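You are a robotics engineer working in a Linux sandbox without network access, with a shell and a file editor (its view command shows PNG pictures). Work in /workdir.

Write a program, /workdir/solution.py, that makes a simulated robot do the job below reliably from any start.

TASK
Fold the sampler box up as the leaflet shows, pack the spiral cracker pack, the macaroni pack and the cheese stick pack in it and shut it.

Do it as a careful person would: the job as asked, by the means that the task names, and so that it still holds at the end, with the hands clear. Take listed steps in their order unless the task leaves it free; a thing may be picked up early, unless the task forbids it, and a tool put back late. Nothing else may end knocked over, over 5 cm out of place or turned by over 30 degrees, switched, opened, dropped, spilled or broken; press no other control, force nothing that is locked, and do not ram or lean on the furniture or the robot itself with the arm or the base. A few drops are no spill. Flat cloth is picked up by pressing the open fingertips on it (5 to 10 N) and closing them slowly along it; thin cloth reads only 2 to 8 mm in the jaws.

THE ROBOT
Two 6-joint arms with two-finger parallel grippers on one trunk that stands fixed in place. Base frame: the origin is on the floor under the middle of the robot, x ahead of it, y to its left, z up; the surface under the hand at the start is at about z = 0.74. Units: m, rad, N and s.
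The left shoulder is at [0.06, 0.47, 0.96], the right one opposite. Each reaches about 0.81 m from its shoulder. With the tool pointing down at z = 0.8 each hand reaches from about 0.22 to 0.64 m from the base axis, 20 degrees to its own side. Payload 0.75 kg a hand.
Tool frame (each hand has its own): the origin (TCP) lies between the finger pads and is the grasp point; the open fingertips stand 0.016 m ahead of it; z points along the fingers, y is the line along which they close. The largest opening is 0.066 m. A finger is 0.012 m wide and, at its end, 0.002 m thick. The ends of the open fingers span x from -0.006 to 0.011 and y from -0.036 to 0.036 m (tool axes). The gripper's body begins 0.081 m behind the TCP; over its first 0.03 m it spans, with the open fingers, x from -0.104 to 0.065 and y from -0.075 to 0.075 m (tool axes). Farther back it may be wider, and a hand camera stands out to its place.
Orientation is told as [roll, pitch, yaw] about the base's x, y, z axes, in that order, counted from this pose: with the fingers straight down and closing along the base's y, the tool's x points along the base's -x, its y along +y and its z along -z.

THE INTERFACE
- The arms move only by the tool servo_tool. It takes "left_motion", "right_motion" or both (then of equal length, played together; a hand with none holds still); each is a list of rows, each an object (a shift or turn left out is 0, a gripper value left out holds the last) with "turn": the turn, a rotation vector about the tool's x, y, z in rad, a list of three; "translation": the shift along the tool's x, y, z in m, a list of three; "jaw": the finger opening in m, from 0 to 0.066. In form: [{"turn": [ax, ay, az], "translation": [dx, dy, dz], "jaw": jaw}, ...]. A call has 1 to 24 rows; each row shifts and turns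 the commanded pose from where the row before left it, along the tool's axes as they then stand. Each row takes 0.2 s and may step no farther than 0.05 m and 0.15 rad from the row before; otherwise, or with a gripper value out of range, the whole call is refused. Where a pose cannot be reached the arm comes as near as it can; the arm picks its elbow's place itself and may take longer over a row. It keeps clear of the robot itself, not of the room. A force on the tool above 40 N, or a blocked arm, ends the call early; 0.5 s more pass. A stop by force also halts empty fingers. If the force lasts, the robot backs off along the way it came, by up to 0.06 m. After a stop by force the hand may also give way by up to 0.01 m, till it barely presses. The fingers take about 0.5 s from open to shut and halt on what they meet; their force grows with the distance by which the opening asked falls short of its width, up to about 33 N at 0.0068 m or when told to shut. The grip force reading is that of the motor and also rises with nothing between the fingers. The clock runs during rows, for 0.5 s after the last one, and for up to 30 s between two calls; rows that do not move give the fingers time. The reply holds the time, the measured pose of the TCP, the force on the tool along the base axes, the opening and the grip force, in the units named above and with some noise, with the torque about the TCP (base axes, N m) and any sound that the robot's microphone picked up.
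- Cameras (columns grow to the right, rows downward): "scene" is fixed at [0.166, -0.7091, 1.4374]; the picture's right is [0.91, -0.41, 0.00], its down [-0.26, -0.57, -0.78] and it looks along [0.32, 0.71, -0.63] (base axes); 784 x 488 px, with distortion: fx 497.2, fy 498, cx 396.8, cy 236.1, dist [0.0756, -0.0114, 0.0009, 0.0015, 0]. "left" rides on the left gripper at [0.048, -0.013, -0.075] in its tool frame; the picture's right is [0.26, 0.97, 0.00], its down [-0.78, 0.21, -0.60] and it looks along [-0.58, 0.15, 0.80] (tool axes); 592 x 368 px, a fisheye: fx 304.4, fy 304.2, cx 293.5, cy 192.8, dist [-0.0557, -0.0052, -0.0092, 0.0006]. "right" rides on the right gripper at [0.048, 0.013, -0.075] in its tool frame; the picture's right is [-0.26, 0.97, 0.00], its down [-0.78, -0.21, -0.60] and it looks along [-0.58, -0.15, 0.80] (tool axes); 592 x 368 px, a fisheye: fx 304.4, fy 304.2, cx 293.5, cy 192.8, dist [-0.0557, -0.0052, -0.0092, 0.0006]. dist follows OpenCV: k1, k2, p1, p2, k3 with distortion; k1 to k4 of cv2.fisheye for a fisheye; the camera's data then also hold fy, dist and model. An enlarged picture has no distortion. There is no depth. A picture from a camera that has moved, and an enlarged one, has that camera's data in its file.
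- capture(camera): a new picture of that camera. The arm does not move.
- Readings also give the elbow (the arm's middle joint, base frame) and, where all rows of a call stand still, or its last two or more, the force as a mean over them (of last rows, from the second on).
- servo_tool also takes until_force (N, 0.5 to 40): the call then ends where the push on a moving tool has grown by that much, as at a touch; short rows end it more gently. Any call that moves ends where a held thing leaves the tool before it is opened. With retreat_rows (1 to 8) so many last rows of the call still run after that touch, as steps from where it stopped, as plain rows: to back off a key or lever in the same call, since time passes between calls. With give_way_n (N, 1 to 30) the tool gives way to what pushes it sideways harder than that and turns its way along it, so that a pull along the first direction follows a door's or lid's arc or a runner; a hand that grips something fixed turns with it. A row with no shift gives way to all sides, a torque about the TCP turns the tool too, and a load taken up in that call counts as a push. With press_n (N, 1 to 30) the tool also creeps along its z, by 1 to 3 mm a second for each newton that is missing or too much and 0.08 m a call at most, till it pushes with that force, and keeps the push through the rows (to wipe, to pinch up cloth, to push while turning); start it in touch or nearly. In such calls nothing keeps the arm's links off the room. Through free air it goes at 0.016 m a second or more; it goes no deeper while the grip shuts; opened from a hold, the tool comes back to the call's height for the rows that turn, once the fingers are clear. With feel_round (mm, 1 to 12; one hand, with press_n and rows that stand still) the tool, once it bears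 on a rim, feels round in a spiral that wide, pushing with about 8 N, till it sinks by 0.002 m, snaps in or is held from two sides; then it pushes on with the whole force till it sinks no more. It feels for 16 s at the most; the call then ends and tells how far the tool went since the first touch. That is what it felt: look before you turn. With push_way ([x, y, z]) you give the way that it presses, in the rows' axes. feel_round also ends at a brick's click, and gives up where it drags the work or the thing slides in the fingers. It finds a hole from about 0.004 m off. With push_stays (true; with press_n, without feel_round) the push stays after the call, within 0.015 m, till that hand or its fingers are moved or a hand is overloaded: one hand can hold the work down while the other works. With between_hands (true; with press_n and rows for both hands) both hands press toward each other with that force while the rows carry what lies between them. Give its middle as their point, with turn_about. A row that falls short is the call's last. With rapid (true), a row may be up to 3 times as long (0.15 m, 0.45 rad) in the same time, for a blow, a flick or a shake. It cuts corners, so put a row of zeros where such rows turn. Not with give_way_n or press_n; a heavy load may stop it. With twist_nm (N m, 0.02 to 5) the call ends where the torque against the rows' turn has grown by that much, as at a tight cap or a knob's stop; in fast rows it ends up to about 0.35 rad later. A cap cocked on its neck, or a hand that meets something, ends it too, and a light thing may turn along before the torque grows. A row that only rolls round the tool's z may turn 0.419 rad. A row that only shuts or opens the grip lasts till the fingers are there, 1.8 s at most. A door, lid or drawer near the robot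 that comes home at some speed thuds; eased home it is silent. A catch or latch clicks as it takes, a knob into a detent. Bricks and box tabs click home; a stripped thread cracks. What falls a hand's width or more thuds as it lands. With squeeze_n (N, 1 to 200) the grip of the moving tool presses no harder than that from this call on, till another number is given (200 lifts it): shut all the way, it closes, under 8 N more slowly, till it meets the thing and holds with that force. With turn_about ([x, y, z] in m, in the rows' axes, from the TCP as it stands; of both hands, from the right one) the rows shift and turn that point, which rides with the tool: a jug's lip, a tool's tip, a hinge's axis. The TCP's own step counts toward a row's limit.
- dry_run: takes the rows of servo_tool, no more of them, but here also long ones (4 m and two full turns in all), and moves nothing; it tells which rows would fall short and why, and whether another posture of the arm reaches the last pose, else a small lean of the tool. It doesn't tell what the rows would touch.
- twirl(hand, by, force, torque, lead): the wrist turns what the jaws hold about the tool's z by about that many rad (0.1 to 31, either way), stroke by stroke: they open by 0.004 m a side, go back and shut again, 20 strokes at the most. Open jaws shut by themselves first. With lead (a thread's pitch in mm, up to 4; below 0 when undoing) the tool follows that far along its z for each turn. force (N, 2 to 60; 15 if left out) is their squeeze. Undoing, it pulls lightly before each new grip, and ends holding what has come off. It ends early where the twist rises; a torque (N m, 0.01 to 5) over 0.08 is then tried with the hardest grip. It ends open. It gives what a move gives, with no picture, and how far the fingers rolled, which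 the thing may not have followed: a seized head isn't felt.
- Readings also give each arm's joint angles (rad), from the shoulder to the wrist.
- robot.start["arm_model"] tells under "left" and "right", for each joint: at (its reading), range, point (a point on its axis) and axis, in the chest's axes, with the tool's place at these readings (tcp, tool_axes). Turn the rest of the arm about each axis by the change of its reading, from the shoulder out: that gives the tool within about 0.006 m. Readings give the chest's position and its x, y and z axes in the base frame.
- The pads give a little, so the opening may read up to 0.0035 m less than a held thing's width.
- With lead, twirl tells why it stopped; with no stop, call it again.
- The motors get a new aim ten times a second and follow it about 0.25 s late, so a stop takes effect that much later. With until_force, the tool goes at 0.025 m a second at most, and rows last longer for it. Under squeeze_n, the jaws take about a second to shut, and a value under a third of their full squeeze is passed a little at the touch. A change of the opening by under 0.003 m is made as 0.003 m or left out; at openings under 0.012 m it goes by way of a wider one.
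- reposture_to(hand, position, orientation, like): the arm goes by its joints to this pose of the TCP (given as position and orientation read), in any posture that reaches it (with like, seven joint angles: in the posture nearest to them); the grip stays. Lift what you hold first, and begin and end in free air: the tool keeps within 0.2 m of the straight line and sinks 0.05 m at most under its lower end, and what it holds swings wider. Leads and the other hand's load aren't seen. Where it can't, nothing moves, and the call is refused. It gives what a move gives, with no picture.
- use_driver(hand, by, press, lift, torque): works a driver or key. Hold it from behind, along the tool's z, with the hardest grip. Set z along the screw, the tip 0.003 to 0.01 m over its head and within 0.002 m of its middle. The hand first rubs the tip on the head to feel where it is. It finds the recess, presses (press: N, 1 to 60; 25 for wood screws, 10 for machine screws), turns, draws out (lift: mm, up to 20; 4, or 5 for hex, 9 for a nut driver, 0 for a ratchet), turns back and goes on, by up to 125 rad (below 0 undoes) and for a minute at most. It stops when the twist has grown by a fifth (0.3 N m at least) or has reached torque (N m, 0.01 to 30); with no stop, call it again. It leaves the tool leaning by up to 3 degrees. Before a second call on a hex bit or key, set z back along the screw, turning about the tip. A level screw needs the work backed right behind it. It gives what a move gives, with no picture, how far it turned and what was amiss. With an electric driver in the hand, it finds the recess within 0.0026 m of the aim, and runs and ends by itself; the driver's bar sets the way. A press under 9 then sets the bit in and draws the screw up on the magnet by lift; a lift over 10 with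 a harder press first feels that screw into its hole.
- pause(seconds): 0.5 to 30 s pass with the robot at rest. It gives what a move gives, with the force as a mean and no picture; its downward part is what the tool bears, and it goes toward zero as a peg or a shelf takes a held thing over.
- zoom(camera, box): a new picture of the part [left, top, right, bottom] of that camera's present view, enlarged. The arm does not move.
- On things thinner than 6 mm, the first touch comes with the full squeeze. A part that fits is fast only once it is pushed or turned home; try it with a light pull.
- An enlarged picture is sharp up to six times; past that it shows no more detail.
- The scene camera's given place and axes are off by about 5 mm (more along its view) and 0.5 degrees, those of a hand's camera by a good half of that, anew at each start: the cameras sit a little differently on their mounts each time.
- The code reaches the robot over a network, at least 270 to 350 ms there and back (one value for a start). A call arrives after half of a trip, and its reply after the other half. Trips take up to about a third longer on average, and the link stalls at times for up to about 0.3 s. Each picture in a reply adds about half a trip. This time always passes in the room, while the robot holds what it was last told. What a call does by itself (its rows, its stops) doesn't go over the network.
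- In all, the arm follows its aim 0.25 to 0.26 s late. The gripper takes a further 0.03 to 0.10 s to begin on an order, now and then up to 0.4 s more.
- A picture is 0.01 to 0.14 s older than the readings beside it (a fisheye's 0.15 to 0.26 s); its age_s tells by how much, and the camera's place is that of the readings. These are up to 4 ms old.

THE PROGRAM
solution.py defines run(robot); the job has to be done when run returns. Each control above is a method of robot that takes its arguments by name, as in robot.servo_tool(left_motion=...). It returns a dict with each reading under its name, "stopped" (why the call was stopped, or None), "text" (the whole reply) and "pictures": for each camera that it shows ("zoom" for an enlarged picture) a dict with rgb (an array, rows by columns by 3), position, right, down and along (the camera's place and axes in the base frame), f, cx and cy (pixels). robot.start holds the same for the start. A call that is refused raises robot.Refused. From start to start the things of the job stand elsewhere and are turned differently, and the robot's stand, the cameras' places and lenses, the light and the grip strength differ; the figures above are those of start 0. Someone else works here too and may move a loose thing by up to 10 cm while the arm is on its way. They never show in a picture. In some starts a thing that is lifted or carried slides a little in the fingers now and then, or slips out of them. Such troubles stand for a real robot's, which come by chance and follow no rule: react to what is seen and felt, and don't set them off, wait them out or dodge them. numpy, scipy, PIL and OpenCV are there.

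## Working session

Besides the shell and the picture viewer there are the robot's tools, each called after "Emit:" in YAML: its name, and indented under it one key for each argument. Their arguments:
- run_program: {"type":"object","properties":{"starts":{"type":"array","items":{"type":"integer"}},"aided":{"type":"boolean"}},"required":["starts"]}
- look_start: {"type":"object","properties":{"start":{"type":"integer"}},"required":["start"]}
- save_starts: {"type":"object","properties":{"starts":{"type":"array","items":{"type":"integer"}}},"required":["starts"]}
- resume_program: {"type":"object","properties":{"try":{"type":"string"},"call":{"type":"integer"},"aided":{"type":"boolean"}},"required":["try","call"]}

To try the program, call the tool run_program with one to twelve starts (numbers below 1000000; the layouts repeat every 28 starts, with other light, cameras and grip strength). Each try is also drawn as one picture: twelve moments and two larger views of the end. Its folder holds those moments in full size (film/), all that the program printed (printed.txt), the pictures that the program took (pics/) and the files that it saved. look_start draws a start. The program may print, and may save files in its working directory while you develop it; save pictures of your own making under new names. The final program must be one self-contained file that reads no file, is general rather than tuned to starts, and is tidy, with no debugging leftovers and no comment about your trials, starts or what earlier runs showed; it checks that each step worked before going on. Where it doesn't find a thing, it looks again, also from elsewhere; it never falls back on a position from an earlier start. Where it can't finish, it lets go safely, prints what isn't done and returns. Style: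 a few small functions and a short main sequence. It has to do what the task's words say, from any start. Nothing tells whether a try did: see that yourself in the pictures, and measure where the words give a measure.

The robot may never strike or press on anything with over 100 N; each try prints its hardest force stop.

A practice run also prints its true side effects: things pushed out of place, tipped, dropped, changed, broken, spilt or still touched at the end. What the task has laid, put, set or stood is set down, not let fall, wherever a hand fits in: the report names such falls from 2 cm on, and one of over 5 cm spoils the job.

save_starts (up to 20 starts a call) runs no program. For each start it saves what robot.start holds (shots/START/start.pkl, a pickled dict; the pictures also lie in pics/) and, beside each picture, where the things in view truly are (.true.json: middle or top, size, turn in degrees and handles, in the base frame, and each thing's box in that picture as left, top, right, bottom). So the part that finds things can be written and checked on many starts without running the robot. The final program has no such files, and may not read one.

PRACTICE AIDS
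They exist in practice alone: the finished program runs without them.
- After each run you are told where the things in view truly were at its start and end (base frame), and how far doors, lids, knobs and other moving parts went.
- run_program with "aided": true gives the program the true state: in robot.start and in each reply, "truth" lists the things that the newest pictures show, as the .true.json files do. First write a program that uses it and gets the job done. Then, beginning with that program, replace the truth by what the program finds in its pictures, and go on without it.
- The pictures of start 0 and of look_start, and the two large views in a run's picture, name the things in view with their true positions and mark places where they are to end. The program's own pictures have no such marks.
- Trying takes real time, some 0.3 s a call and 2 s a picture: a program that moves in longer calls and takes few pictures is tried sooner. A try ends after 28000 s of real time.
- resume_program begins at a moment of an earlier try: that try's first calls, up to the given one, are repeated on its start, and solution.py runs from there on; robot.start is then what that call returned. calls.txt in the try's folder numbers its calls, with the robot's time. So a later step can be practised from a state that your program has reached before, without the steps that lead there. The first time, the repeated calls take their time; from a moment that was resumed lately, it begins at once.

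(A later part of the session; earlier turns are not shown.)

```bash
cd /workdir && cat src/4_moves.py
```

```text
# ---------------------------------------------------------------------------------------------- looking

def viewpoint(arm, eye, target, roll):
    """The hand pose that has its camera at eye, with target in sight just beyond the fingertips."""
    gaze = axes(unit(vec(-0.44, 0.11 * arm.side, 0.9)), vec(0.26 * arm.side, 0.97, 0))
    R = axes(unit(target - eye), spin(roll) @ V) @ gaze.T
    return rigid(eye + R @ vec(-0.048, 0.013 * arm.side, 0.075 + TIP), R)


def look(arm, eye, target):
    """A view of target from eye or, where the arm does not get there, from nearer its own side."""
    lift(arm)
    things = arm.rig.things()
    for share in (0, 0.15, 0.3, 0.5):
        spot = eye + share * (vec(0.33, 0.4 * arm.side, 1.05) - eye)
        poses = [viewpoint(arm, spot, target, roll) for roll in range(-180, 180, 30)]
        postures = [(arm.at_ease(T, 0.025, things=things), T) for T in poses]
        options = [(np.abs(q - arm.aim).max(), T) for q, T in postures if q is not None]
        if options:
            arm.travel(min(options, key=lambda option: option[0])[1], None if arm.loaded else 66)
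            break
    return View(arm.rig, arm)


def inspect(arm, eye=(0, 0, 250), target=(0, -30, 0)):
    """Look at the box, also from elsewhere, till its place is known."""
    rig, views = arm.rig, []
    for aside in ((0, 0, 0), (-90, 40 * arm.side, 20), (60, 90 * arm.side, 0), (-40, -60 * arm.side, 60)):
        views.append(look(arm, *apply(rig.box, np.array([vec(*eye) + aside, target]) / 1000)))
        doubt = fit_box(rig, views, 0.01)
        if doubt is None:
            views = views[-1:]
            rig.place = rough_place(rig, views)
            doubt = fit_box(rig, views, 0.01)
        if doubt is None:
            rig.expect({name: rig.angles[name] for name in CREASES if rig.doubts[name] and name != 'wall top'})
        elif doubt < 0.0016:
            return
    raise Trouble('the box cannot be made out')


def locate(arm):
    """Follow the box's small shifts from where the hand is, or else from above."""
    rig, believed, here, jaw = arm.rig, arm.rig.place, arm.tip(arm.aim), arm.width
    if fit_box(rig, [View(rig, arm)], 0.0025) is None:
        inspect(arm)
        arm.travel(moved(here, max(0, 70 - 1000 * (here[2, 3] - TABLE))), None if arm.loaded else np.clip(jaw, 0, 66))
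    require(np.abs((rig.place - believed) * (1, 1, 0.2)).max() < 0.012, 'the box has moved')


def check(arm, name, low, high, eye, target):
    """See that a crease has come to rest between low and high."""
    inspect(arm, eye, target)
    require(low <= arm.rig.angles[name] <= high, f'the {name} stands at {arm.rig.angles[name]:.0f} degrees')


def calibration_poses(arm):
    """Eight views of the blank from postures that differ as much as they can."""
    rig, random, found = arm.rig, np.random.default_rng(0), []
    for _ in range(1500):
        target = apply(rig.box, random.uniform((-0.03, -0.05, 0), (0.03, 0.08, 0)) - 0.12 * V * (arm.side < 0))
        eye = target + random.uniform((-0.2, -0.05, 0.17), (0.08, 0.25, 0.27)) * (1, arm.side, 1)
        T = viewpoint(arm, eye, target, random.uniform(-100, 100))
        q = arm.at_ease(T, 0.035) if T[2, 2] < -0.45 and T[2, 3] > TABLE + 0.075 else None
        if q is not None and abs(q[3]) < 1.3 and len(found) < 100:
            found.append((q * (2, 2, 1.5, 1.5, 1.5, 0.6), T))
        if len(found) == 100:
            break
    require(len(found) >= 8, 'the blank lies out of reach')
    chosen = [max(found, key=lambda option: option[1][2, 3])]
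    while len(chosen) < 8:
        chosen.append(max(found, key=lambda option: min(norm(option[0] - q) for q, _ in chosen)))
    return [T for _, T in chosen]


def survey(rig):
    """Find the blank and the table, and calibrate both arms and their cameras on the blank's outline."""
    rig.left.errors, rig.right.errors = np.zeros((2, 18))
    views = [View(rig), View(rig, rig.left), View(rig, rig.right)]
    rig.play({arm: arm.plan([parked(arm)]) for arm in rig.arms})
    views.append(View(rig))
    rig.place = rough_place(rig, views)
    measure_table(rig, views)
    rig.leaflet = rig.edge + 0.335, -1, 1
    fits = {}

    def add(view, *reaches):
        fit = fit_camera(rig, view, reaches)
        if fit:
            fits[view] = fit
            adjust(rig, fits)

    for view in views[::3]:
        add(view, 10, 6, 4, 3)
    for arm in rig.arms:
        for T in calibration_poses(arm):
            arm.travel(T, 66)
            add(View(rig, arm), 40, 25, 15, 8, 4, 3)
        park(arm)
    fits = {view: fit for view in fits for fit in [fit_camera(rig, view, (4, 3, 2), (0.003, 0.015))] if fit}
    misfits = adjust(rig, fits)
    for arm in rig.arms:
        good = [view for view in fits if view.arm is arm and misfits[view] < 40]
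        require(len(good) >= 6, f'the {arm.name} camera does not see the blank where the other views do')
        rig.colours[arm.name] = np.median([view.colour for view in good], 0)
    measure_table(rig, [view for view in fits if view.arm] + [View(rig, arm) for arm in rig.arms])


def find_pack(rig, name):
    """Look where a pack was last seen, then all over the table."""
    spots = [vec(rig.edge + x, y * side, TABLE) for y in (0.35, 0.12, 0.55) for x in (0.24, 0.1) for side in (1, -1)]
    if name in rig.packs:
        last = rig.packs[name][:3, 3]
        spots = [last] + sorted(spots, key=lambda spot: norm(spot - last))
    for spot in spots:
        arm = rig.left if spot[1] > 0 else rig.right
        park(arm.other)
        view = look(arm, spot + vec(-0.05, 0, 0.28), spot)
        found = {pack: fit_pack(rig, view, pack) for pack in LABELS}
        rig.packs.update({pack: T for pack, T in found.items() if T is not None})
        if found[name] is not None:
            return
    raise Trouble(f'the {name} cannot be found')


# ---------------------------------------------------------------------------------------------- handling

def parked(arm):
    return rigid(vec(0.3, 0.42 * arm.side, 1.0), DOWN)


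def lift(arm):
    """Stop pushing and rise above the walls."""
    here, arm.holds = arm.tip(), None
    if here[2, 3] < TABLE + 0.08:
        arm.go([here, moved(here, 95 - 1000 * (here[2, 3] - TABLE))])


def park(arm):
    if norm(gap(arm.tip(), parked(arm))[:3]) > 0.05:
        lift(arm)
        arm.travel(parked(arm))


def bear(arm, T, force):
    """Press down at T with about that force; return the push that it takes."""
    push = force - 9
    arm.go([T, (T, None, push)])
    for _ in range(3):
        if force - arm.force[2] < 2.5:
            break
        push += min(force - arm.force[2], 8)
        arm.go([(T, None, push)])
    return push


def press(arm, T, force):
    arm.go([moved(T, 7)])
    arm.settle(2)
    bear(arm, T, force)


def hold(arm, v, slant, jaw=44, z=3.5, force=24):
    """Pin the box to the table with the open fingertips, at v on its centre line."""
    if arm.holds != v:
        spot = lambda: arm.rig.pose((0, v, z), lean(0, slant * arm.side), -U * arm.side)
        lift(arm)
        park(arm.other)
        arm.travel(moved(spot(), 70), jaw)
        locate(arm)
        press(arm, spot(), force)
        arm.holds = v


def close_on(arm, way, squeeze, name, widths=(1, 5)):
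    """Shut the jaws along a way, wait till they have stopped, and see that they hold something that wide."""
    arm.go(way, squeeze_n=squeeze)
    for _ in range(3):
        if arm.grip < 2 or arm.width > widths[1]:
            arm.rig.pause(0.6)
    require(widths[0] < arm.width < widths[1], f'the fingers missed the {name}')


def drag_spot(arm, ends):
    """A hand pose in the box's frame, on a panel that still lies flat, that is in reach at both ends of a drag."""
    rig = arm.rig
    rows = (-200, -160, -250) if arm.side < 0 else (160, 110, 40) if rig.angles['front wall'] < 10 else (-10,)
    for roll, v, u in grid((0, 40, -40), rows, (0, 50, -50)).reshape(-1, 3):
        grip = rigid(vec(u, v, 3.5) / 1000, spin(roll) @ axes(lean(0, 15 * arm.side), -U * arm.side))
        if all((T @ grip)[0, 3] > rig.edge + 0.03 and arm.at_ease(moved(T @ grip, z), 0.02, 0) is not None
               for T in ends for z in (0, 70)):
            return grip
    raise Trouble('the blank lies out of reach')


def drag(rig, goal):
    """Slide the box to the place goal under a fingertip of each hand."""
    for arm in rig.arms:
        park(arm)
    grips = {arm: drag_spot(arm, (rig.box, lying(goal))) for arm in rig.arms}
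    for arm in rig.arms:
        arm.travel(moved(rig.box @ grips[arm], 70), 66)
    locate(rig.right)
    spots = {arm: (rig.box @ grip, lying(goal) @ grip) for arm, grip in grips.items()}
    rig.play({arm: arm.plan([(moved(start, z), 0) for z in (70, 60, 40, 20, 7, 0)] + [(start, 0, 10)])
              for arm, (start, _) in spots.items()}, squeeze_n=200)
    rig.play({arm: arm.plan([(end, None, 6.5 * unit(gap(end, start)[:3] + 1e-6) - 12 * Z)] * 3, 10)
              for arm, (start, end) in spots.items()})
    rig.play({arm: arm.plan([arm.tip(), moved(arm.tip(), 90)]) for arm in rig.arms})
    rig.place = goal
    park(rig.right)
    inspect(rig.left)


def bring_box(rig, nearest=0.372, farthest=0.41):
    """See that the box lies square before the robot, with its middle between these x."""
    for _ in range(5):
        x, y, yaw = rig.place
        if nearest <= x <= farthest and abs(y - WORK_Y) < 0.012 and abs(yaw) < radians(3):
            return
        goal = vec((nearest + farthest) / 2, WORK_Y, 0)
        clear_way(rig, goal)
        drag(rig, goal)
    raise Trouble('the box does not slide into place')


def make_room(rig, end):
    """Bring the box to where a hand fits beside its far or near edge, with table under the fingers."""
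    if end == 'far':
        farthest = min(0.393, rig.leaflet[0] - 0.175)
        bring_box(rig, min(0.372, farthest - 0.02), farthest)
    else:
        nearest = max(0.38, rig.edge + 0.088)
        bring_box(rig, nearest, max(0.41, nearest + 0.02))


class Crease:
    """The moves by which one hand raises a flat panel.  Points are (outward from the hinge, up)."""

    def __init__(self, arm, name, hinge, outward, length, y, slant=0):
        self.arm, self.rig, self.name, self.length = arm, arm.rig, name, length
        self.hinge, self.outward, self.upright = vec(*hinge, 0), outward, axes(lean(0, slant * arm.side), y)

    def outer(self, point, tilt=0, jaw=66):
        """The hand pose with the outer fingertip at point, tilted toward the hinge."""
        R = rotation(np.cross(self.outward, Z) * radians(tilt))
        middle = self.hinge + self.outward * point[0] + Z * point[1] - R @ self.outward * jaw / 2
        return self.rig.box @ rigid(middle / 1000, R @ self.upright)

    def inner(self, point, tilt, jaw):
        return self.outer(vec(*point) + jaw * polar(tilt), tilt, jaw)

    def edge(self, angle, inset=0):
        """A point on the panel's underside, inset from its free edge."""
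        return vec(0, 1.5) + polar(angle) * (self.length - inset) + polar(angle - 90) * 1.5

    def force(self, angle, newtons):
        along, up = polar(angle) * newtons
        return self.rig.box[:3, :3] @ (self.outward * along + Z * up)

    def felt_angle(self):
        T = inv(self.rig.box) @ self.arm.tip()
        finger = 1000 * T[:3, 3] + T[:3, 1] * np.sign(T[:3, 1] @ self.outward) * self.arm.width / 2 - self.hinge
        return np.degrees(np.arctan2(finger[2] - 1.5, finger @ self.outward)) + 1.5

    def pinch(self, top, tilt, inset):
        """Pin the card behind the crease, close the other finger on the panel's edge and roll the edge up."""
        arm, span = self.arm, self.length + inset - 1
        wide = min(66, span + 9)
        at = lambda tilt, jaw, z=0: self.inner((-inset, 3.5 + z), tilt, jaw)
        arm.go([(at(tilt, wide, 20), wide), at(tilt, wide, 7)])
        arm.settle()
        push = bear(arm, at(tilt, wide), 28)
        arm.go([(at(tilt, span + slack), 0, push) for slack in (5, 2, 0, 0, 0)], squeeze_n=12)
        arm.go([(at(t, span - t / 10), 0, push) for t in (0, 3, 6, 10, 15, *range(20, top - 2, 6), top)])
        held, here, wide = arm.width > span - 15 and arm.grip > 2, arm.tip(), min(66, arm.width + 9)
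        aside = here[:3, 1] * np.sign(here[:3, 1] @ self.rig.box[:3, :3] @ self.outward) * (wide - arm.width) / 2
        arm.go([(here, 0, arm.push / 2), (moved(here, 0, aside), wide, 2),
                *[(moved(here, z, aside), wide) for z in (2, 4, 12)], (moved(here, 20, aside), 66)])
        return held

    def break_in(self, tops, inset):
        """Pinch the panel up twice, so that a finger fits under its edge."""
        good = 0
        for tilt in (-2.3, -2.3, -1.5, -3, -2, -1, -2.3):
            good += self.pinch(tops[good], tilt, inset)
            self.rig.expect({self.name: 10 * good}, 5)
            locate(self.arm)
            if good == 2:
                return
        raise Trouble(f'the {self.name} slips out of the pinch')

    def stand_up(self, tops=(24, 30), inset=8):
        """Lead the panel's edge along its arc with the outer finger till it stands upright."""
        arm = self.arm
        arm.travel(self.inner((-7, 70), 0, 66), 66)
        locate(arm)
        if self.rig.angles[self.name] < 28:
            self.break_in(tops, inset)
        start = min(self.rig.angles[self.name], 50)
        under = self.edge(start)[1] - 4 if start < 28 else 14
        arc = [t for t in (*np.arange(start + 4, 55, 5), 60, 70, 80, 90) if t > start]
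        self.rig.expect({self.name: 50})
        arm.go([self.outer((self.length + 7, 40), 10), self.outer((self.length + 6, 9))])
        arm.settle()
        arm.go([self.outer((self.length + 2, 4.5))] +
               [(self.outer(self.edge(t) - (0, np.interp(t, (55, 80), (under, 16)))), 66, self.force(180, 2 + 2 * (t < 65)))
                for t in (start, start, *arc)])

    def pushing(self, angle, newtons=0):
        return self.outer(self.edge(angle, 13), -4), 66, self.force(angle + 90, newtons)

    def ease_back(self, top):
        self.arm.go([self.pushing(t) for t in np.linspace(top, 95, 4)] +
                    [self.outer(self.edge(80)), self.outer(self.edge(80) + (0, 30))])

    def take_as_handle(self, pose, squeeze):
        """Close the jaws on the upright panel, with the outer finger staying at pose(jaw)."""
        close_on(self.arm, [(pose(jaw), jaw) for jaw in (55, 44, 33, 22, 11, 3, 0, 0, 0)], squeeze, self.name)
```

```bash
cd /workdir && cat src/5_steps.py
```

```text
# ---------------------------------------------------------------------------------------------- the packs

def choose_grip(arm, source, goals, sideways):
    """The most upright grip on a pack that is in easy reach where it lies and at a goal, and that goal."""
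    leans = grid(sideways, (0, 10, -10, 20, -20, 30, -30)).reshape(-1, 2)
    for u, v in sorted(leans, key=lambda angles: 3 * abs(angles[0]) + abs(angles[1])):
        for y in (U, -U):
            grip = rigid(Z * (12 + 0.3 * abs(u)) / 1000, axes(lean(u, v), y))
            fits = lambda T: all(arm.at_ease(moved(T @ grip, z), 0.02) is not None for z in (0, 70))
            if fits(source):
                for goal in (goal @ rigid(np.zeros(3), spin(turn)) for goal in goals for turn in (0, 180)):
                    if fits(goal):
                        return grip, goal
    return None


def pick_up(rig, name, goals, sideways):
    """Grip a pack.  Returns the arm and its poses at the pack and at one of the goals, or None if out of reach."""
    for _ in range(4):
        source = rig.packs[name]
        arm = rig.left if source[1, 3] > 0 else rig.right
        lift(arm)
        park(arm.other)
        choice = choose_grip(arm, source, goals, sideways)
        if choice is None:
            return None
        grip, goal = choice
        arm.travel(moved(source @ grip, 70), 66)
        seen = fit_pack(rig, View(rig, arm), name)
        if seen is None:
            find_pack(rig, name)
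            continue
        rig.packs[name] = seen = seen @ rigid(np.zeros(3), spin(180 * (seen[:3, 0] @ source[:3, 0] < 0)))
        if norm(gap(seen, source) * (1, 1, 1, 0.1, 0.1, 0.1)) < 0.025:
            arm.go([moved(seen @ grip, 28)])
            arm.settle()
            arm.go([seen @ grip])
            close_on(arm, [(seen @ grip, 0)] * 6, 15, name, (25, 42))
            return arm, seen @ grip, goal @ grip
    raise Trouble(f'the {name} keeps moving')


def set_down(arm, T):
    """Lower the held pack to T and open the fingers a little."""
    arm.go([moved(T, 15), T, T])
    arm.go([(T, arm.width + 5)] * 3)
    arm.loaded = False


def carry(arm, name, source, goal, into_box=False):
    """Take the held pack from source to goal and set it down; if that fails, put it back.  Returns where it went."""
    rig, box, arm.loaded = arm.rig, arm.rig.box, True
    pack = rig.packs.pop(name)
    try:
        arm.go([moved(source, 75)])
        require(arm.width > 25, f'the {name} slipped out of the fingers')
        arm.travel(moved(goal, 80))
        if into_box:
            locate(arm)
            goal = rig.box @ inv(box) @ goal
        arm.go([moved(goal, 55)])
        arm.settle()
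        require(arm.width > 25, f'the {name} slipped out of the fingers')
        set_down(arm, moved(goal, 1))
        pack = goal @ inv(source) @ pack
    except Trouble:
        if arm.width > 25:
            lift(arm)
            arm.travel(moved(source, 75))
            set_down(arm, moved(source, 1))
        raise
    finally:
        rig.packs[name], arm.loaded = pack, False
    return goal


def work_area(rig, goal):
    """Points of the table that the box sweeps on its way to goal, and that the hands need around it there."""
    places = [*np.linspace(rig.place, goal, 8), *(goal + grid((-0.03, 0.03), (-0.02, 0.02), [0]).reshape(-1, 3))]
    return np.vstack([box_points(place, rig.angles) for place in places])[:, :2]


def set_aside(rig, name, area):
    """Move a pack to the nearest free spot that is in easy reach."""
    here = rig.packs[name]
    side = np.sign(here[1, 3])
    spots = grid(rig.edge + np.arange(0.075, 0.37, 0.015), side * np.arange(0.2, 0.62, 0.015), [TABLE]).reshape(-1, 3)
    others = [apply(T, PACK_POINTS)[:, :2] for pack, T in rig.packs.items() if pack != name]
    free = ((cdist(spots[:, :2], area).min(1) > 0.09) & (cdist(spots[:, :2], np.vstack(others)).min(1) > 0.09) &
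            (rig.ends[0] + 0.075 < spots[:, 1]) & (spots[:, 1] < rig.ends[1] - 0.075) & (rig.room(spots) > 0.11) &
            (norm(spots[:, :2] - (0.06, 0.47 * side), axis=1) < 0.53) & (spots[:, 0] > 0.3))
    spots = sorted(spots[free], key=lambda spot: norm(spot - here[:3, 3]))[:12:2]
    held = pick_up(rig, name, [rigid(spot, here[:3, :3]) for spot in spots], (0, 8, -8, 16, -16, 24, -24))
    require(held, f'there is no way to move the {name}')
    arm, source, goal = held
    carry(arm, name, source, goal)
    arm.go([(moved(goal, 3), 60), moved(goal, 85)])
    find_pack(rig, name)


def clear_way(rig, goal):
    """Move the packs that lie in the box's way to goal."""
    area = work_area(rig, goal)
    for _ in range(7):
        gaps = {name: cdist(apply(T, PACK_POINTS)[:, :2], area).min() for name, T in rig.packs.items()}
        name = min(gaps, key=gaps.get)
        if gaps[name] > 0.022:
            return
        set_aside(rig, name, area)
    raise Trouble('the packs stay in the way')


def push_outward(arm, T, out):
    """Tip the open hand inward and slide the pack that it stands over toward the side wall."""
    box = arm.rig.box
    upright = axes(lean(0, 18 * arm.side), U * np.sign(T[:3, 1] @ box[:3, 0]))

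    def pose(u, z, tilt, jaw):
        R = rotation(np.cross(out, Z) * radians(tilt))
        return box @ rigid((out * u + vec(0, PACK_V, z) + R @ out * jaw / 2) / 1000, R @ upright), jaw

    arm.go([pose(14, 20, 12, 44), pose(14, 21, 25, 46), pose(34, 21, 25, 46), pose(34, 21, 25, 46),
            pose(28, 30, 25, 46), pose(20, 85, 15, 46)], 12)


def is_packed(rig, name):
    u, v, z = apply(inv(rig.box) @ rig.packs[name], PACK_POINTS).T * 1000
    return np.abs(u).max() < 79 and -78 < v.min() and v.max() < 64


def put_in(rig, name, slot):
    """Put a pack in the box: at its far side (slot 1), its near side (-1) or between them (0)."""
    find_pack(rig, name)
    if not is_packed(rig, name):
        goals = [rig.box @ rigid(vec(36 * slot, PACK_V, 3 if slot else 7) / 1000)]
        held = pick_up(rig, name, goals, [0])
        if held is None:
            set_aside(rig, name, work_area(rig, rig.place))
            held = pick_up(rig, name, goals, [0])
        require(held, f'the {name} is out of reach')
        arm, source, goal = held
        T = carry(arm, name, source, goal, into_box=True)
        if slot:
            push_outward(arm, T, slot * U)
        else:
            arm.go([moved(T, 25), moved(T, 80)], 12)
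        inspect(arm)
        find_pack(rig, name)
    require(is_packed(rig, name), f'the {name} does not lie in the box')


# ---------------------------------------------------------------------------------------------- the box

def find_packs(rig):
    for name in LABELS:
        if name not in rig.packs:
            find_pack(rig, name)


def fold_side(rig, end):
    name, out = f'{end} side', OUTWARD[end]
    make_room(rig, end)
    hold(rig.right, -50, 20, 38)
    crease = Crease(rig.left, name, (86.5 * out, 45), out * U, 51.5, -U, 8.5)
    crease.stand_up()
    rig.expect({name: 93, f'{end} front ear': -40, f'{end} back ear': -40})
    rig.left.go([crease.pushing(t, 4) for t in np.linspace(105, 156, 6)])
    for force in (13, 16, 19, 22):
        rig.left.go([crease.pushing(156, force)] * 5)
        if crease.felt_angle() > 154:
            break
    rig.pause(6)
    crease.ease_back(156)
    check(rig.left, name, 87, 104, (-10 * out, 50, 230), (50 * out, 10, 0))


def fold_ear(rig, end, wall):
    """Take an ear in the jaws and turn it about its crease."""
    name, out, way = f'{end} {wall} ear', OUTWARD[end], 1 if wall == 'front' else -1
    arm = rig.left if wall == 'front' else rig.right
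    bring_box(rig, *((0.372, 0.393) if end == 'far' else (0.378, 0.41)))
    hold(arm.other, -150 * way, 15)

    def at(angle, z=0):
        point = panel_point(name, {f'{end} side': 91, name: angle}, 118 * out, 120 * way, 1.5)
        return rig.pose(point + z * Z, lean(-6 * (end == 'far'), 7 * way), spin(angle * out * way) @ U * out * way)

    start = np.clip(rig.angles[name], -12, 90)
    arm.travel(at(start, 50), 62 if start < 45 else 30)
    locate(arm)
    arm.go([at(start)])
    rig.expect({name: 93})
    rig.expect({f'{end} side': 92}, 3)
    close_on(arm, [(at(start), 0)] * 4, 20, name)
    arm.go([at(angle) for angle in np.linspace(start, 159, int(160 - start) // 6 + 1)])
    rig.pause(6)
    require(arm.width > 1, f'the {name} slipped out of the fingers')
    arm.go([at(angle) for angle in np.linspace(159, 96, 11)] + [(at(96), 20)] * 3 + [at(96, 45)])
    check(arm, name, 82, 112, (-80 * out, 20 * way, 190), (50 * out, 60 * way, 20))


def inner_point(front, bend, inset, z):
    """A point of the inner wall, with the front wall at one angle and the two creases above it bent by another."""
    top = max(bend / 7, bend - 120)
    return panel_point('inner wall', {'front wall': front, 'wall top': top, 'inner wall': bend - top},
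                       0, 188.4 - inset, z)


def raise_front(rig):
    """Stand the inner wall up and raise the front wall by it."""
    arm = rig.left
    bring_box(rig)
    hold(rig.right, -112, 25)
    crease = Crease(arm, 'inner wall', (0, 132.5), V, 55.9, V)
    crease.stand_up((32, 37), 4.5)
    crease.take_as_handle(lambda jaw: rig.pose(inner_point(0, 90, 16, 0), -Z, V, jaw), 20)
    at = lambda front, bend: rig.pose(inner_point(front, bend, 16, 1.5), lean(0, 90 - front - bend), V)
    rig.expect({'front wall': 50, 'inner wall': 30})
    arm.go([at(front, 90 - 0.75 * front) for front in np.linspace(0, 92, 13)])
    rig.pause(6)
    arm.go([at(front, 48.6 - 0.3 * front) for front in np.linspace(92, 54, 5)] + [(at(54, 32), 20)] * 3 +
           [moved(at(54, 32), 35)])
    check(arm, 'front wall', 35, 70, (-150, 130, 170), (0, 80, 20))


def press_tabs_home(rig, offset):
    """Press on the crest of the double wall and pull it down with the squeezing hand.  True if the tabs click."""
    left, right = rig.arms
    grip, clicks = left.tip(), rig.clicks
    crest = rig.pose((-55, 1000 * (inv(rig.box) @ grip)[1, 3] + offset, 57), lean(-22, -25), spin(315) @ V)
    right.travel(moved(crest, 70), 0)
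    press(right, crest, 16)
    left.go([(grip, 0, 6)] * 4, squeeze_n=5)
    push = bear(right, crest, 26)
    right.go([(crest, None, push + np.clip(32 - right.force[2], 0, 6))])
    for squeeze, pull in ((10, 14), (16, 21), (22, 25)):
        left.go([(grip, 0, pull)] * 6, squeeze_n=squeeze)
        if rig.clicks > clicks:
            break
    here = left.tip()
    left.go([(here, 0)] + [(here, 66 * (rig.clicks > clicks))] * 3, squeeze_n=200)
    right.go([right.tip(), crest @ rigid(-0.09 * Z)])
    return rig.clicks > clicks


def roll_front_over(rig):
    """Roll the inner wall over the ears, squeeze the double wall and lock it with its tabs."""
    arm = rig.left
    hold(rig.right, -112, 25)

    def inside(front, bend, slant, outside=None, inset=18, off=0):
        point = inner_point(front, bend, inset, -1.5 - off) + 45 * U
        jaw = (outside - point[1]) / np.cos(radians(slant)) if outside else 56
        return rig.pose(point, lean(0, slant), V, -jaw), jaw

    def outside(front, off=0):
        return rig.pose(panel_point('front wall', {'front wall': front}, 45, 124, -off), lean(0, 25), V, 66), 66

    if rig.angles['wall top'] + rig.angles['inner wall'] < 65:
        way = [inside(52, 32, 25, off=14), inside(52, 32, 25), inside(70, 48, 25), inside(85, 70, 25),
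               inside(90, 90, 25, 98), inside(90, 105, 25, 90)]
    else:
        way = [outside(50, 10), outside(55), outside(75), outside(91)]
    arm.travel(moved(way[0][0], 50), way[0][1])
    locate(arm)
    rig.expect({'front wall': 50, 'inner wall': 75})
    rig.expect({'wall top': 34}, 5)
    arm.go(way + [inside(90, 120, 22, 85)], 12)
    wall = rig.pose((45, 83.5, 20), lean(10, 0), V, 10)
    arm.go([inside(90, 135, 18, 84, 16), inside(90, 150, 12, 84, 14), inside(90, 165, 5, 84, 14), (wall, 12)] +
           [(wall, 0)] * 3, 5, squeeze_n=200)
    for _ in range(4):
        arm.go([(arm.tip(), 0, 3)] * 6)
        if arm.width < 10.5:
            break
    lift(rig.right)
    locked = 7 < arm.width < 14 and any(press_tabs_home(rig, offset) for offset in (-2.5, -5, 0))
    park(rig.right)
    if not locked:
        arm.go([(arm.tip(), jaw) for jaw in (20, 35, 50, 66, 66)] + [moved(arm.tip(), 70, 15 * V)])
        raise Trouble('the tabs do not click home')
    rig.expect(dict.fromkeys(('wall top', 'inner wall', 'far front ear', 'near front ear'), 90), 1.5)
    rig.expect({'front wall': 89.5})
    check(arm, 'front wall', 84, 96, (0, 20, 230), (0, 30, 0))


def fold_back_and_flap(rig):
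    """Raise the back wall by the flap, then lay the lid back, which folds the flap in."""
    arm = rig.right
    bring_box(rig)
    hold(rig.left, -10, 20, 66)
    crease = Crease(arm, 'flap', (0, -285.6), -V, 42.9, V)
    crease.stand_up()
    point = lambda back, flap, z: panel_point('flap', {'back wall': back, 'flap': flap}, 0, -312.5, z)
    crease.take_as_handle(lambda jaw: rig.pose(point(0, 90, 0), -Z, V, -jaw), 15)

    def at(back, flap):
        along, up = polar(back) * back / 30
        return rig.pose(point(back, flap, 1.5) + (0, -along, up), lean(0, back + flap - 90), V)

    rig.expect({'back wall': 4, 'flap': 56})
    arm.go([at(back, 90 - back) for back in np.linspace(0, 90, 18)])
    require(arm.width > 1, 'the flap slipped out of the fingers')
    arm.go([at(back, 100 - back / 0.9) for back in np.linspace(90, 0, 18)])
    rig.pause(6)
    arm.go([at(0, flap) for flap in (90, 80, 70)] + [(at(0, 70), 30)] * 3 + [moved(at(0, 70), 60, -15 * V)])
    check(arm, 'flap', 42, 75, (-60, -290, 220), (0, -220, 0))


def fold_wing(rig, end):
    name, out = f'{end} wing', OUTWARD[end]
    make_room(rig, end)
    hold(rig.left, -126, 25)
    crease = Crease(rig.right, name, (82 * out, -232), out * U, 43.3, U, 5.7)
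    crease.stand_up((24, 27))
    rig.expect({name: 93})
    rig.expect({'back wall': 1}, 3)
    rig.right.go([crease.pushing(t, np.interp(t, (105, 175), (3, 9))) for t in (*np.linspace(105, 175, 7), 175, 175, 175)])
    crease.ease_back(170)
    check(rig.right, name, 85, 110, (-10 * out, -240, 230), (40 * out, -190, 0))


def steady_box(rig):
    """Press on the front wall, so that the box does not tip while its lid comes up."""
    hold(rig.left, 77, 35, z=55, force=16)


def raise_lid(rig):
    """Swing the lid up by its near wing, so that it stays high enough for a finger to get behind it."""
    arm = rig.right
    bring_box(rig)
    steady_box(rig)

    def at(back, z=0):
        point = panel_point('near wing', {'back wall': back, 'near wing': 91}, -112, -205, 1.5)
        return rig.pose(point + z * Z, lean(0, 0.56 * back - 25), U)

    start = np.clip(rig.angles['back wall'] - 2, 2, 20)
    arm.travel(at(start, 50), 36)
    locate(arm)
    arm.go([at(start)])
    rig.expect({'back wall': 20})
    close_on(arm, [(at(start), 0)] * 4, 8, 'near wing')
    arm.go([at(back) for back in np.linspace(start, 72, 13)])
    arm.settle(2)
    rig.pause(5)
    arm.go([at(back) for back in np.linspace(72, 36, 6)] + [(at(36), 24)] * 3 + [moved(at(36), 50, 30 * V)])
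    arm.go([moved(arm.tip(), 40)])
    check(arm, 'back wall', 11, 70, (-130, -220, 300), (0, -130, 40))


def shut_lid(rig):
    """Push the lid over with one hand while the other sweeps its flap in behind the front wall."""
    left, right = rig.arms
    steady_box(rig)

    def behind(back, lid, off=0):
        reach, slant = (np.interp(back + lid, (6, 30), ends) for ends in ((267, 252), (45, 55)))
        point = panel_point('lid', {'back wall': back, 'lid': lid}, 0, -reach, -3 - off)
        return rig.pose(point, lean(0, 0.17 * lid - slant), U)

    def sweeping(v, z, slant, newtons=0):
        return rig.pose((0, v, z), lean(0, slant), -U), None, rig.box[:3, 1] * -newtons

    back, lid = max(6, rig.angles['back wall'] - 14), np.clip(rig.angles['lid'] - 5, 0, 45)
    start = behind(back, lid)
    clear = moved(start, 15, -60 * V)
    right.travel(moved(clear, 90), 0)
    rig.expect({'back wall': 89, 'lid': 92, 'flap': 88})
    right.go([clear, moved(start, 0, -35 * V), start])
    right.go([behind(b, lid) for b in np.linspace(back, 90, 12)] + [behind(90, t) for t in np.linspace(lid, 50, 8)])
    left.holds = None
    left.go([left.tip(), sweeping(80, 62, 35), sweeping(108, 64, 18)])
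    right.go([behind(90, t) for t in np.linspace(50, 72, 5)])
    left.settle()
    right.settle()
    for ways in ([(v, 65, 18, t) for v, t in zip((*np.linspace(100, 66, 8), 66, 66), (*np.linspace(71, 63, 8), 63, 63))],
                 np.linspace((66, 65, 18, 65), (68, 60, 26, 74), 6), np.linspace((68, 60, 26, 76), (74, 60, 32, 82), 4)):
        rig.play({left: left.plan([sweeping(v, z, slant, 2.5) for v, z, slant, _ in ways]),
                  right: right.plan([behind(90, t) for *_, t in ways])})
    left.go([sweeping(85, 62, 32), sweeping(115, 100, 32)])
    right.go([behind(90, 85), behind(90, 90, -0.5), behind(90, 90, -0.5)])
    require(gap(right.tip(), behind(90, 90))[2] < 0.012, 'the lid does not go down')
    right.settle()
    rig.pause(6)
    park(right)
    check(left, 'lid', 84, 104, (-60, 170, 170), (0, 0, 40))


def withdraw(rig):
    """Let go of whatever the hands hold and take them clear."""
    for arm in sorted(rig.arms, key=lambda arm: arm.holds is not None):
        here = arm.tip()
        if here[2, 3] < 0.96:
            arm.go([here] + [(here, min(66, arm.width + 20) if arm.holds is None else None)] * 4)
            arm.go([here @ rigid(-0.04 * Z)])
        park(arm)


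def persist(rig, step, *arguments):
    """Try a step till it has worked, letting go and looking afresh after each failure."""
    for attempt in range(5):
        try:
            if attempt:
                withdraw(rig)
            if attempt and step is not survey:
                inspect(rig.left)
            return step(rig, *arguments)
        except Trouble:
            if attempt == 4:
                raise


STEPS = [
    ('find the blank', survey),
    ('find the packs', find_packs),
    *[(f'fold the {end} side up', fold_side, end) for end in OUTWARD],
    *[(f'fold the {end} {wall} ear in', fold_ear, end, wall) for wall in ('front', 'back') for end in OUTWARD],
    ('raise the front wall', raise_front),
    ('roll the inner wall over', roll_front_over),
    ('fold the back wall and the flap', fold_back_and_flap),
    *[(f'fold the {end} wing in', fold_wing, end) for end in OUTWARD],
    *[(f'put the {name} in', put_in, name, slot) for name, slot in zip(LABELS, (1, -1, 0))],
    ('raise the lid', raise_lid),
    ('shut the lid', shut_lid),
]


def run(robot):
    rig, to_do = Rig(robot), list(STEPS)
    try:
        while to_do:
            persist(rig, *to_do[0][1:])
            del to_do[0]
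        print('The box is folded, packed and shut.')
    except (Trouble, robot.Refused) as trouble:
        print(f'Stopped: {trouble}. Not done:', '; '.join(what for what, *_ in to_do))
    with suppress(Trouble, robot.Refused):
        withdraw(rig)
```

```bash
cd /workdir && cat dev/hooks.py dev/mk.sh dev/g.sh dev/v.py; ls runs | tail -8
```

```text
# ================================================================ DEV HOOKS (not part of the final program)
import sys as _sys, pickle as _pickle, time as _time, os as _os
np.set_printoptions(precision=3, suppress=True, linewidth=200)
D = dict(n=0, truth={}, seen={}, gauge=None, time=0, views=[], t0=_time.time(), step='')
def log(*a, f='log.txt'):
    with open(f, 'a') as o: print(*a, file=o)
    if f == 'log.txt': log(*a, f='moves.txt')
def _name(n):
    return n.replace('sampler box ', '').replace('left ', 'far ').replace('right ', 'near ').replace('lid wing', 'wing').replace('lid flap', 'flap')
SHORT = {'far side':'F','near side':'N','far front ear':'Ff','near front ear':'Nf','far back ear':'Fb','near back ear':'Nb','front wall':'front','wall top':'top','inner wall':'inner','back wall':'back','lid':'lid','far wing':'Fw','near wing':'Nw','flap':'flap'}
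class Proxy:
    def __init__(s, robot): s.robot, s.start, s.Refused = robot, robot.start, robot.Refused; s.note(robot.start)
    def note(s, r):
        D['time'] = r.get('time_s', D['time']); D['now'] = set(); D['text'] = r.get('text', '')
        for t in r.get('truth') or []: n = _name(t['name']); D['truth'][n] = t; D['seen'][n] = D['n']; D['now'].add(n)
    def __getattr__(s, k):
        def call(**kw):
            r = getattr(s.robot, k)(**kw); D['n'] += 1; s.note(r); return r
        return call
def t_angles(): return {n: D['truth'][n]['now'] for n in SHORT if n in D['now']}
def t_place(raw=False):
    t = {n: D['truth'][n] for n in D['now']}
    if 'sampler box' not in t: return None
    b = t['sampler box']; c = vec(*b['centre'][:2]); y = radians((b['yaw'] + 360) % 360 - 180); ys = []
    for k in ('lid', 'front wall', 'inner wall', 'back wall', 'flap', 'wall top'):
        if k in t: d = vec(*t[k]['centre'][:2]) - c; d *= np.sign(d @ vec(-np.sin(y), np.cos(y))); ys.append((np.arctan2(-d[0], d[1]), d @ d))
    ys.append((y, 0.06 ** 2)); y = np.average([a for a, _ in ys], weights=[w for _, w in ys])
    if raw or D['gauge'] is None: return vec(*c, y)
    T = D['gauge'] @ lying((*c, y)); return vec(*T[:2, 3], np.arctan2(T[1, 0], T[0, 0]))
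def t_pack(name):
    if name not in D['now']: return None
    t = D['truth'][name]; return D['gauge'] @ lying((*t['centre'][:2], radians(t['yaw'])), t['foot_top_z'][0] - TABLE)
def s_angles(a): return ' '.join(f'{SHORT[n]}={a[n]:.0f}' for n in SHORT if n in a and abs(a[n]) >= 1)
def s_place(p): return '-' if p is None else f'({p[0]*1000:.0f},{p[1]*1000:.0f},{np.degrees(p[2]):.1f})'
def caller(n=2, skip=('go', 'play', 'persist', 'run', '_play', '_fit_box', '_fit_pack', '_init', '__init__', '<dictcomp>', '<listcomp>', 'require', 'plan')):
    f = _sys._getframe(1); names = []
    while f and len(names) < n:
        if f.f_code.co_name not in skip: names.append(f.f_code.co_name + (':%d' % f.f_lineno if not names else ''))
        f = f.f_back
    return '<'.join(names)
def s_arm(arm):
    if arm.rig.place is None: return ''
    B = inv(arm.rig.box); p = (B @ arm.tip())[:3, 3] * 1000; e = p - (B @ arm.tip(arm.aim))[:3, 3] * 1000
    return f"{arm.name[0]}[{p[0]:.0f} {p[1]:.0f} {p[2]:.0f}] e[{e[0]:.0f} {e[1]:.0f} {e[2]:.0f}] F[{' '.join('%.0f' % f for f in B[:3, :3] @ arm.force)}] w{arm.width:.1f} g{arm.grip:.0f}"
play_, fit_box_, fit_pack_, init_, pause_ = Rig.play, fit_box, fit_pack, View.__init__, Rig.pause
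def _play(rig, plans, **kw):
    try: play_(rig, plans, **kw)
    finally:
        heard = D['text'].split('heard')[1][:30].replace('\n', ' ') if 'heard' in D['text'] else ''
        log(D['n'], caller(), *map(s_arm, plans), '|', s_angles(t_angles()), s_place(t_place()), heard, f='moves.txt')
        if 'left the tool' in D['text'] or 'thud' in heard: log('  !', D['n'], caller(), D['text'][:120].replace('\n', ' '), heard)
def _init(view, rig, arm=None):
    init_(view, rig, arm); view.n = D['n']
    D['views'].append(dict(n=D['n'], step=D['step'], who=caller(3), arm=arm and arm.name, lens={k: v for k, v in view.lens.items() if k != 'rgb'}, q=arm and view.q, mount=arm and view.mount, pose=view.pose, colour=view.colour,
        place=rig.place, angles=dict(rig.angles), doubts=dict(rig.doubts), packs=dict(rig.packs), truth={n: D['truth'][n] for n in D['now']}, t_place=t_place(), gauge=D['gauge'],
        qs=[a.q for a in rig.arms], widths=[a.width for a in rig.arms], room=(rig.edge, rig.ends, rig.leaflet)))
def _fit_box(rig, views, spread):
    before, loose = rig.place, [n for n in CREASES if rig.doubts[n] > 4]; expected = dict(rig.angles); doubt = fit_box_(rig, views, spread); tp, ta = t_place(), t_angles(); ok = doubt is not None
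    v = views[-1]; f = v.pose[:3, 3] + v.pose[:3, 2] * (v.pose[2, 3] - TABLE) / max(0.5, -v.pose[2, 2])
    err = None if tp is None else np.r_[(apply(rig.box @ inv(lying(tp)), f) - f)[:2] * 1000, np.degrees(rig.place[2] - tp[2])]
    off = [n for n in ta if abs(rig.angles[n] - ta[n]) > 6]
    text = ' '.join(f"{SHORT[n]}={rig.angles[n]:.0f}{'?' if rig.doubts[n] > 4 else ''}/{'%.0f' % ta[n] if n in ta else '-'}" for n in SHORT if n in loose or n in off)
    big = err is not None and np.abs(err * (1, 1, 2)).max() > 3.5
    log('  fit', D['n'], caller(2), f'{doubt * 1000:.1f}' if ok else 'FAIL', f'm{DEBUG[0]} t{DEBUG[1] / max(DEBUG[2], 1):.3f}', 'err', None if err is None else np.round(err, 1), text, f='log.txt' if not ok or big or off and spread > 0.005 else 'moves.txt')
    if CONF.get('aid_box'):
        if tp is not None and (not ok or big): rig.place = tp
        for n in ta:
            if n in off or not ok and n in loose: rig.angles[n] = ta[n]
        return doubt if ok else 0.001
    return doubt
def _fit_pack(rig, view, name):
    got, true = fit_pack_(rig, view, name), t_pack(name)
    if true is not None and got is not None:
        e = gap(got, true); log('  pack', D['n'], name[:6], caller(1), 'err', np.round(e[:3] * 1000, 1), round((np.degrees(e[5]) + 90) % 180 - 90, 1), f'{DEBUG[0]:.2f}', f='log.txt' if norm(e[:2]) > 0.008 else 'moves.txt')
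    if true is not None and rig.place is not None and norm(true[:2, 3] - rig.place[:2]) < 0.12:
        T = inv(rig.box) @ true; log('  in box', name[:6], np.round(T[:3, 3] * 1000), round(np.degrees(np.arctan2(T[1, 0], T[0, 0]))), 'tilt', D['truth'][name].get('tilt'), 'seen' if got is not None else 'UNSEEN', f='moves.txt')
    return true if CONF.get('aid_pack') else got
Rig.play, fit_box, fit_pack, View.__init__ = _play, _fit_box, _fit_pack, _init
def _save(rig, number):
    state = dict(rig={k: v for k, v in rig.__dict__.items() if k not in ('robot', 'left', 'right', 'arms')}, arms=[{k: v for k, v in a.__dict__.items() if k != 'rig'} for a in rig.arms],
                 D={k: D[k] for k in ('n', 'gauge')}, number=number)
    _pickle.dump(state, open(f'step{number:02d}.pkl', 'wb')); _pickle.dump(D['views'], open('views.pkl', 'wb'))
def _load(robot, path):
    state = _pickle.load(open(path, 'rb')); rig = Rig.__new__(Rig); rig.__dict__.update(state['rig']); rig.robot = robot; rig.arms = []
    for d in state['arms']: a = Arm.__new__(Arm); a.__dict__.update(d); a.rig = rig; rig.arms.append(a)
    rig.__dict__.setdefault('clicks', 0)
    if not hasattr(rig, 'doubts'): rig.angles.pop('base'); rig.doubts = {n: 1.5 * (abs(rig.angles[n]) > 0.5) for n in CREASES}
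    for a in rig.arms:
        if a.limits.shape != (2, 6): a.limits = (a.limits + (0.05, -0.05)).T; a.limits[0, 2] = 0.3
    rig.left, rig.right = rig.arms; D.update(state['D']); return rig, state['number']
def _traced(step):
    def traced(rig, *a):
        try: return step(rig, *a)
        except Trouble as e:
            import traceback; tb = traceback.extract_tb(_sys.exc_info()[2])
            log('  TROUBLE', D['n'], e, '<'.join(f'{f.name}:{f.lineno}' for f in tb[::-1] if f.name not in ('require', 'play', '_play', 'go', 'traced'))[:90], '|', s_angles(t_angles()))
            if CONF.get('stop'): raise SystemError
            raise
        finally:
            if step.__name__ == 'survey' and t_place(True) is not None and rig.place is not None:
                D['gauge'] = None; tp = t_place(True); D['gauge'] = rig.box @ inv(lying(tp))
                log('  gauge', np.round((rig.place - tp) * (1000, 1000, 57.3), 1), 'edge', np.round(rig.edge, 3), np.round(rig.ends, 2), np.round(rig.leaflet, 3))
    return traced
for _k, (_what, _step, *_a) in enumerate(STEPS):
    STEPS[_k] = (_what, _traced(_step), *_a)
survey = STEPS[0][1]
def run(robot):
    robot = Proxy(robot); first = 0
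    if CONF.get('resume'): rig, first = _load(robot, CONF['resume'])
    else: rig = Rig(robot)
    try:
        for number, (what, step, *arguments) in list(enumerate(STEPS))[first:CONF.get('until')]:
            _save(rig, number); D['step'] = what
            log(f"{number} {what} @{D['n']} t={D['time']:.0f} real={_time.time() - D['t0']:.0f}", s_angles(t_angles()), s_place(t_place()))
            persist(rig, step, *arguments)
        _save(rig, number + 1)
        if not CONF.get('until'): withdraw(rig); print('done')
        log(f"END @{D['n']} t={D['time']:.0f} real={_time.time() - D['t0']:.0f}", s_angles(t_angles()), s_place(t_place()))
    except (Trouble, robot.Refused, SystemError) as e:
        log('STOPPED', D['n'], e); print('stopped', e)
    finally: _pickle.dump(D['views'], open('views.pkl', 'wb'))
#!/bin/bash
# dev/mk.sh 'aid_box=1,aid_pack=1' [run-prefix step]  -> solution.py with hooks
cd /workdir; r=""
if [ -n "$2" ]; then p=$(ls -d /workdir/runs/$2* | head -1)/step$(printf %02d $3).pkl; r=",resume='$p'"; python3 -c "import pickle;print('$p','call',pickle.load(open('$p','rb'))['D']['n'])"; fi
{ cat src/[0-9]_*.py; echo; echo "CONF = dict($1$r)"; cat dev/hooks.py; cat dev/extra.py 2>/dev/null; } > solution.py; python3 -c "import ast;ast.parse(open('/workdir/solution.py').read())"
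#!/bin/bash
# dev/g.sh run-prefix [file] [regex] [width] [lines]
for d in /workdir/runs/$1*; do echo "== $d"; grep -E "${3:-.}" $d/${2:-log}.txt | sed -E 's/ (front=(89|90)|inner=(8[7-9]|9[0-2])|top=(8[89]|9[0-2])|[FN][fb]?=(89|9[0-4])) / /g;s/ (front=(89|90)|inner=(8[7-9]|9[0-2])|top=(8[89]|9[0-2])|[FN][fb]?=(89|9[0-4])) / /g;s/  +/ /g;s/\[ /[/g;s/ the / /g' | cut -c1-${4:-200} | tail -${5:-70}; done
"""offline views: load(run) -> list of View objects with .rec"""
import glob, pickle, os, numpy as np, cv2
src = ''.join(open(f).read() for f in sorted(glob.glob('/workdir/src/[0-9]_*.py')))
exec(compile(src, 'src', 'exec'), globals())
np.set_printoptions(precision=2, suppress=True, linewidth=200)
SHORT = {'far side':'F','near side':'N','far front ear':'Ff','near front ear':'Nf','far back ear':'Fb','near back ear':'Nb','front wall':'front','wall top':'top','inner wall':'inner','back wall':'back','lid':'lid','far wing':'Fw','near wing':'Nw','flap':'flap'}
class Stub: pass
def records(run):
    d = glob.glob(f'/workdir/runs/{run}*')[0]; R = pickle.load(open(d + '/views.pkl', 'rb'))
    fs = sorted((f for f in glob.glob(d + '/pics/*.png')), key=lambda f: int(os.path.basename(f).split('_')[0]))
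    first = int(os.path.basename(fs[0]).split('_')[0]); fs = [f for f in fs if int(os.path.basename(f).split('_')[0]) != first or not os.path.basename(f).startswith('000')]
    fs = fs[len(fs) - len(R):]
    for i, (r, f) in enumerate(zip(R, fs)):
        assert (r['arm'] or 'scene') in f, (run, i, f)
        r['file'], r['run'], r['i'] = f, os.path.basename(d), i
    known = {}
    for r in R:
        now = {n: r['truth'][n]['now'] for n in SHORT if n in r['truth']}
        r['t_now'] = now; r['t_angles'] = {**r['angles'], **now}
    return R
def make(r):
    v = View.__new__(View); v.rec = r; v.lens = dict(r['lens']); v.rgb = cv2.imread(r['file'])[..., ::-1].copy(); v.pose = r['pose']; v.arm = r['arm']
    v.paint(r['colour']); return v
def rig_for(r):
    g = Stub(); g.place = r['place'].copy(); g.angles = dict(r['angles']); g.doubts = dict(r.get('doubts', {})); g.packs = dict(r['packs']); g.edge, g.ends, g.leaflet = r['room']; return g
def t_pack(r, name):
    t = r['truth'].get(name)
    return None if t is None or r['gauge'] is None else r['gauge'] @ lying((*t['centre'][:2], radians(t['yaw'])), t['foot_top_z'][0] - TABLE)
def draw(v, place=None, angles=None, colour=(0, 0, 255), im=None, k=1):
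    im = cv2.resize(v.rgb, None, fx=k, fy=k, interpolation=cv2.INTER_CUBIC) if im is None else im
    if place is not None:
        for name in PANELS:
            p = (v.project(apply(panel_pose(place, angles, name), RIMS[name][0] + 1.5 * Z)) + 0.5) * k - 0.5
            cv2.polylines(im, [np.round(p * 16).astype(np.int32)], True, colour, 1, cv2.LINE_AA, 4)
    return im
def sheet(ims, cols=3, labels=None, path='/workdir/pics/m.png', w=None):
    h0, w0 = ims[0].shape[:2]; w = w or w0; h = h0 * w // w0; out = np.zeros((h * -(-len(ims) // cols), w * cols, 3), np.uint8)
    for i, im in enumerate(ims):
        im = cv2.resize(im, (w, h), interpolation=cv2.INTER_AREA)
        if labels: cv2.putText(im, str(labels[i]), (4, 14), 0, 0.45, (255, 255, 0), 1, cv2.LINE_AA)
        out[i // cols * h:(i // cols + 1) * h, i % cols * w:(i % cols + 1) * w] = im
    cv2.imwrite(path, out[..., ::-1])
058_start0
059_start0
060_start0
061_start0
062_start1
062_start11
062_start24
062_start27
```

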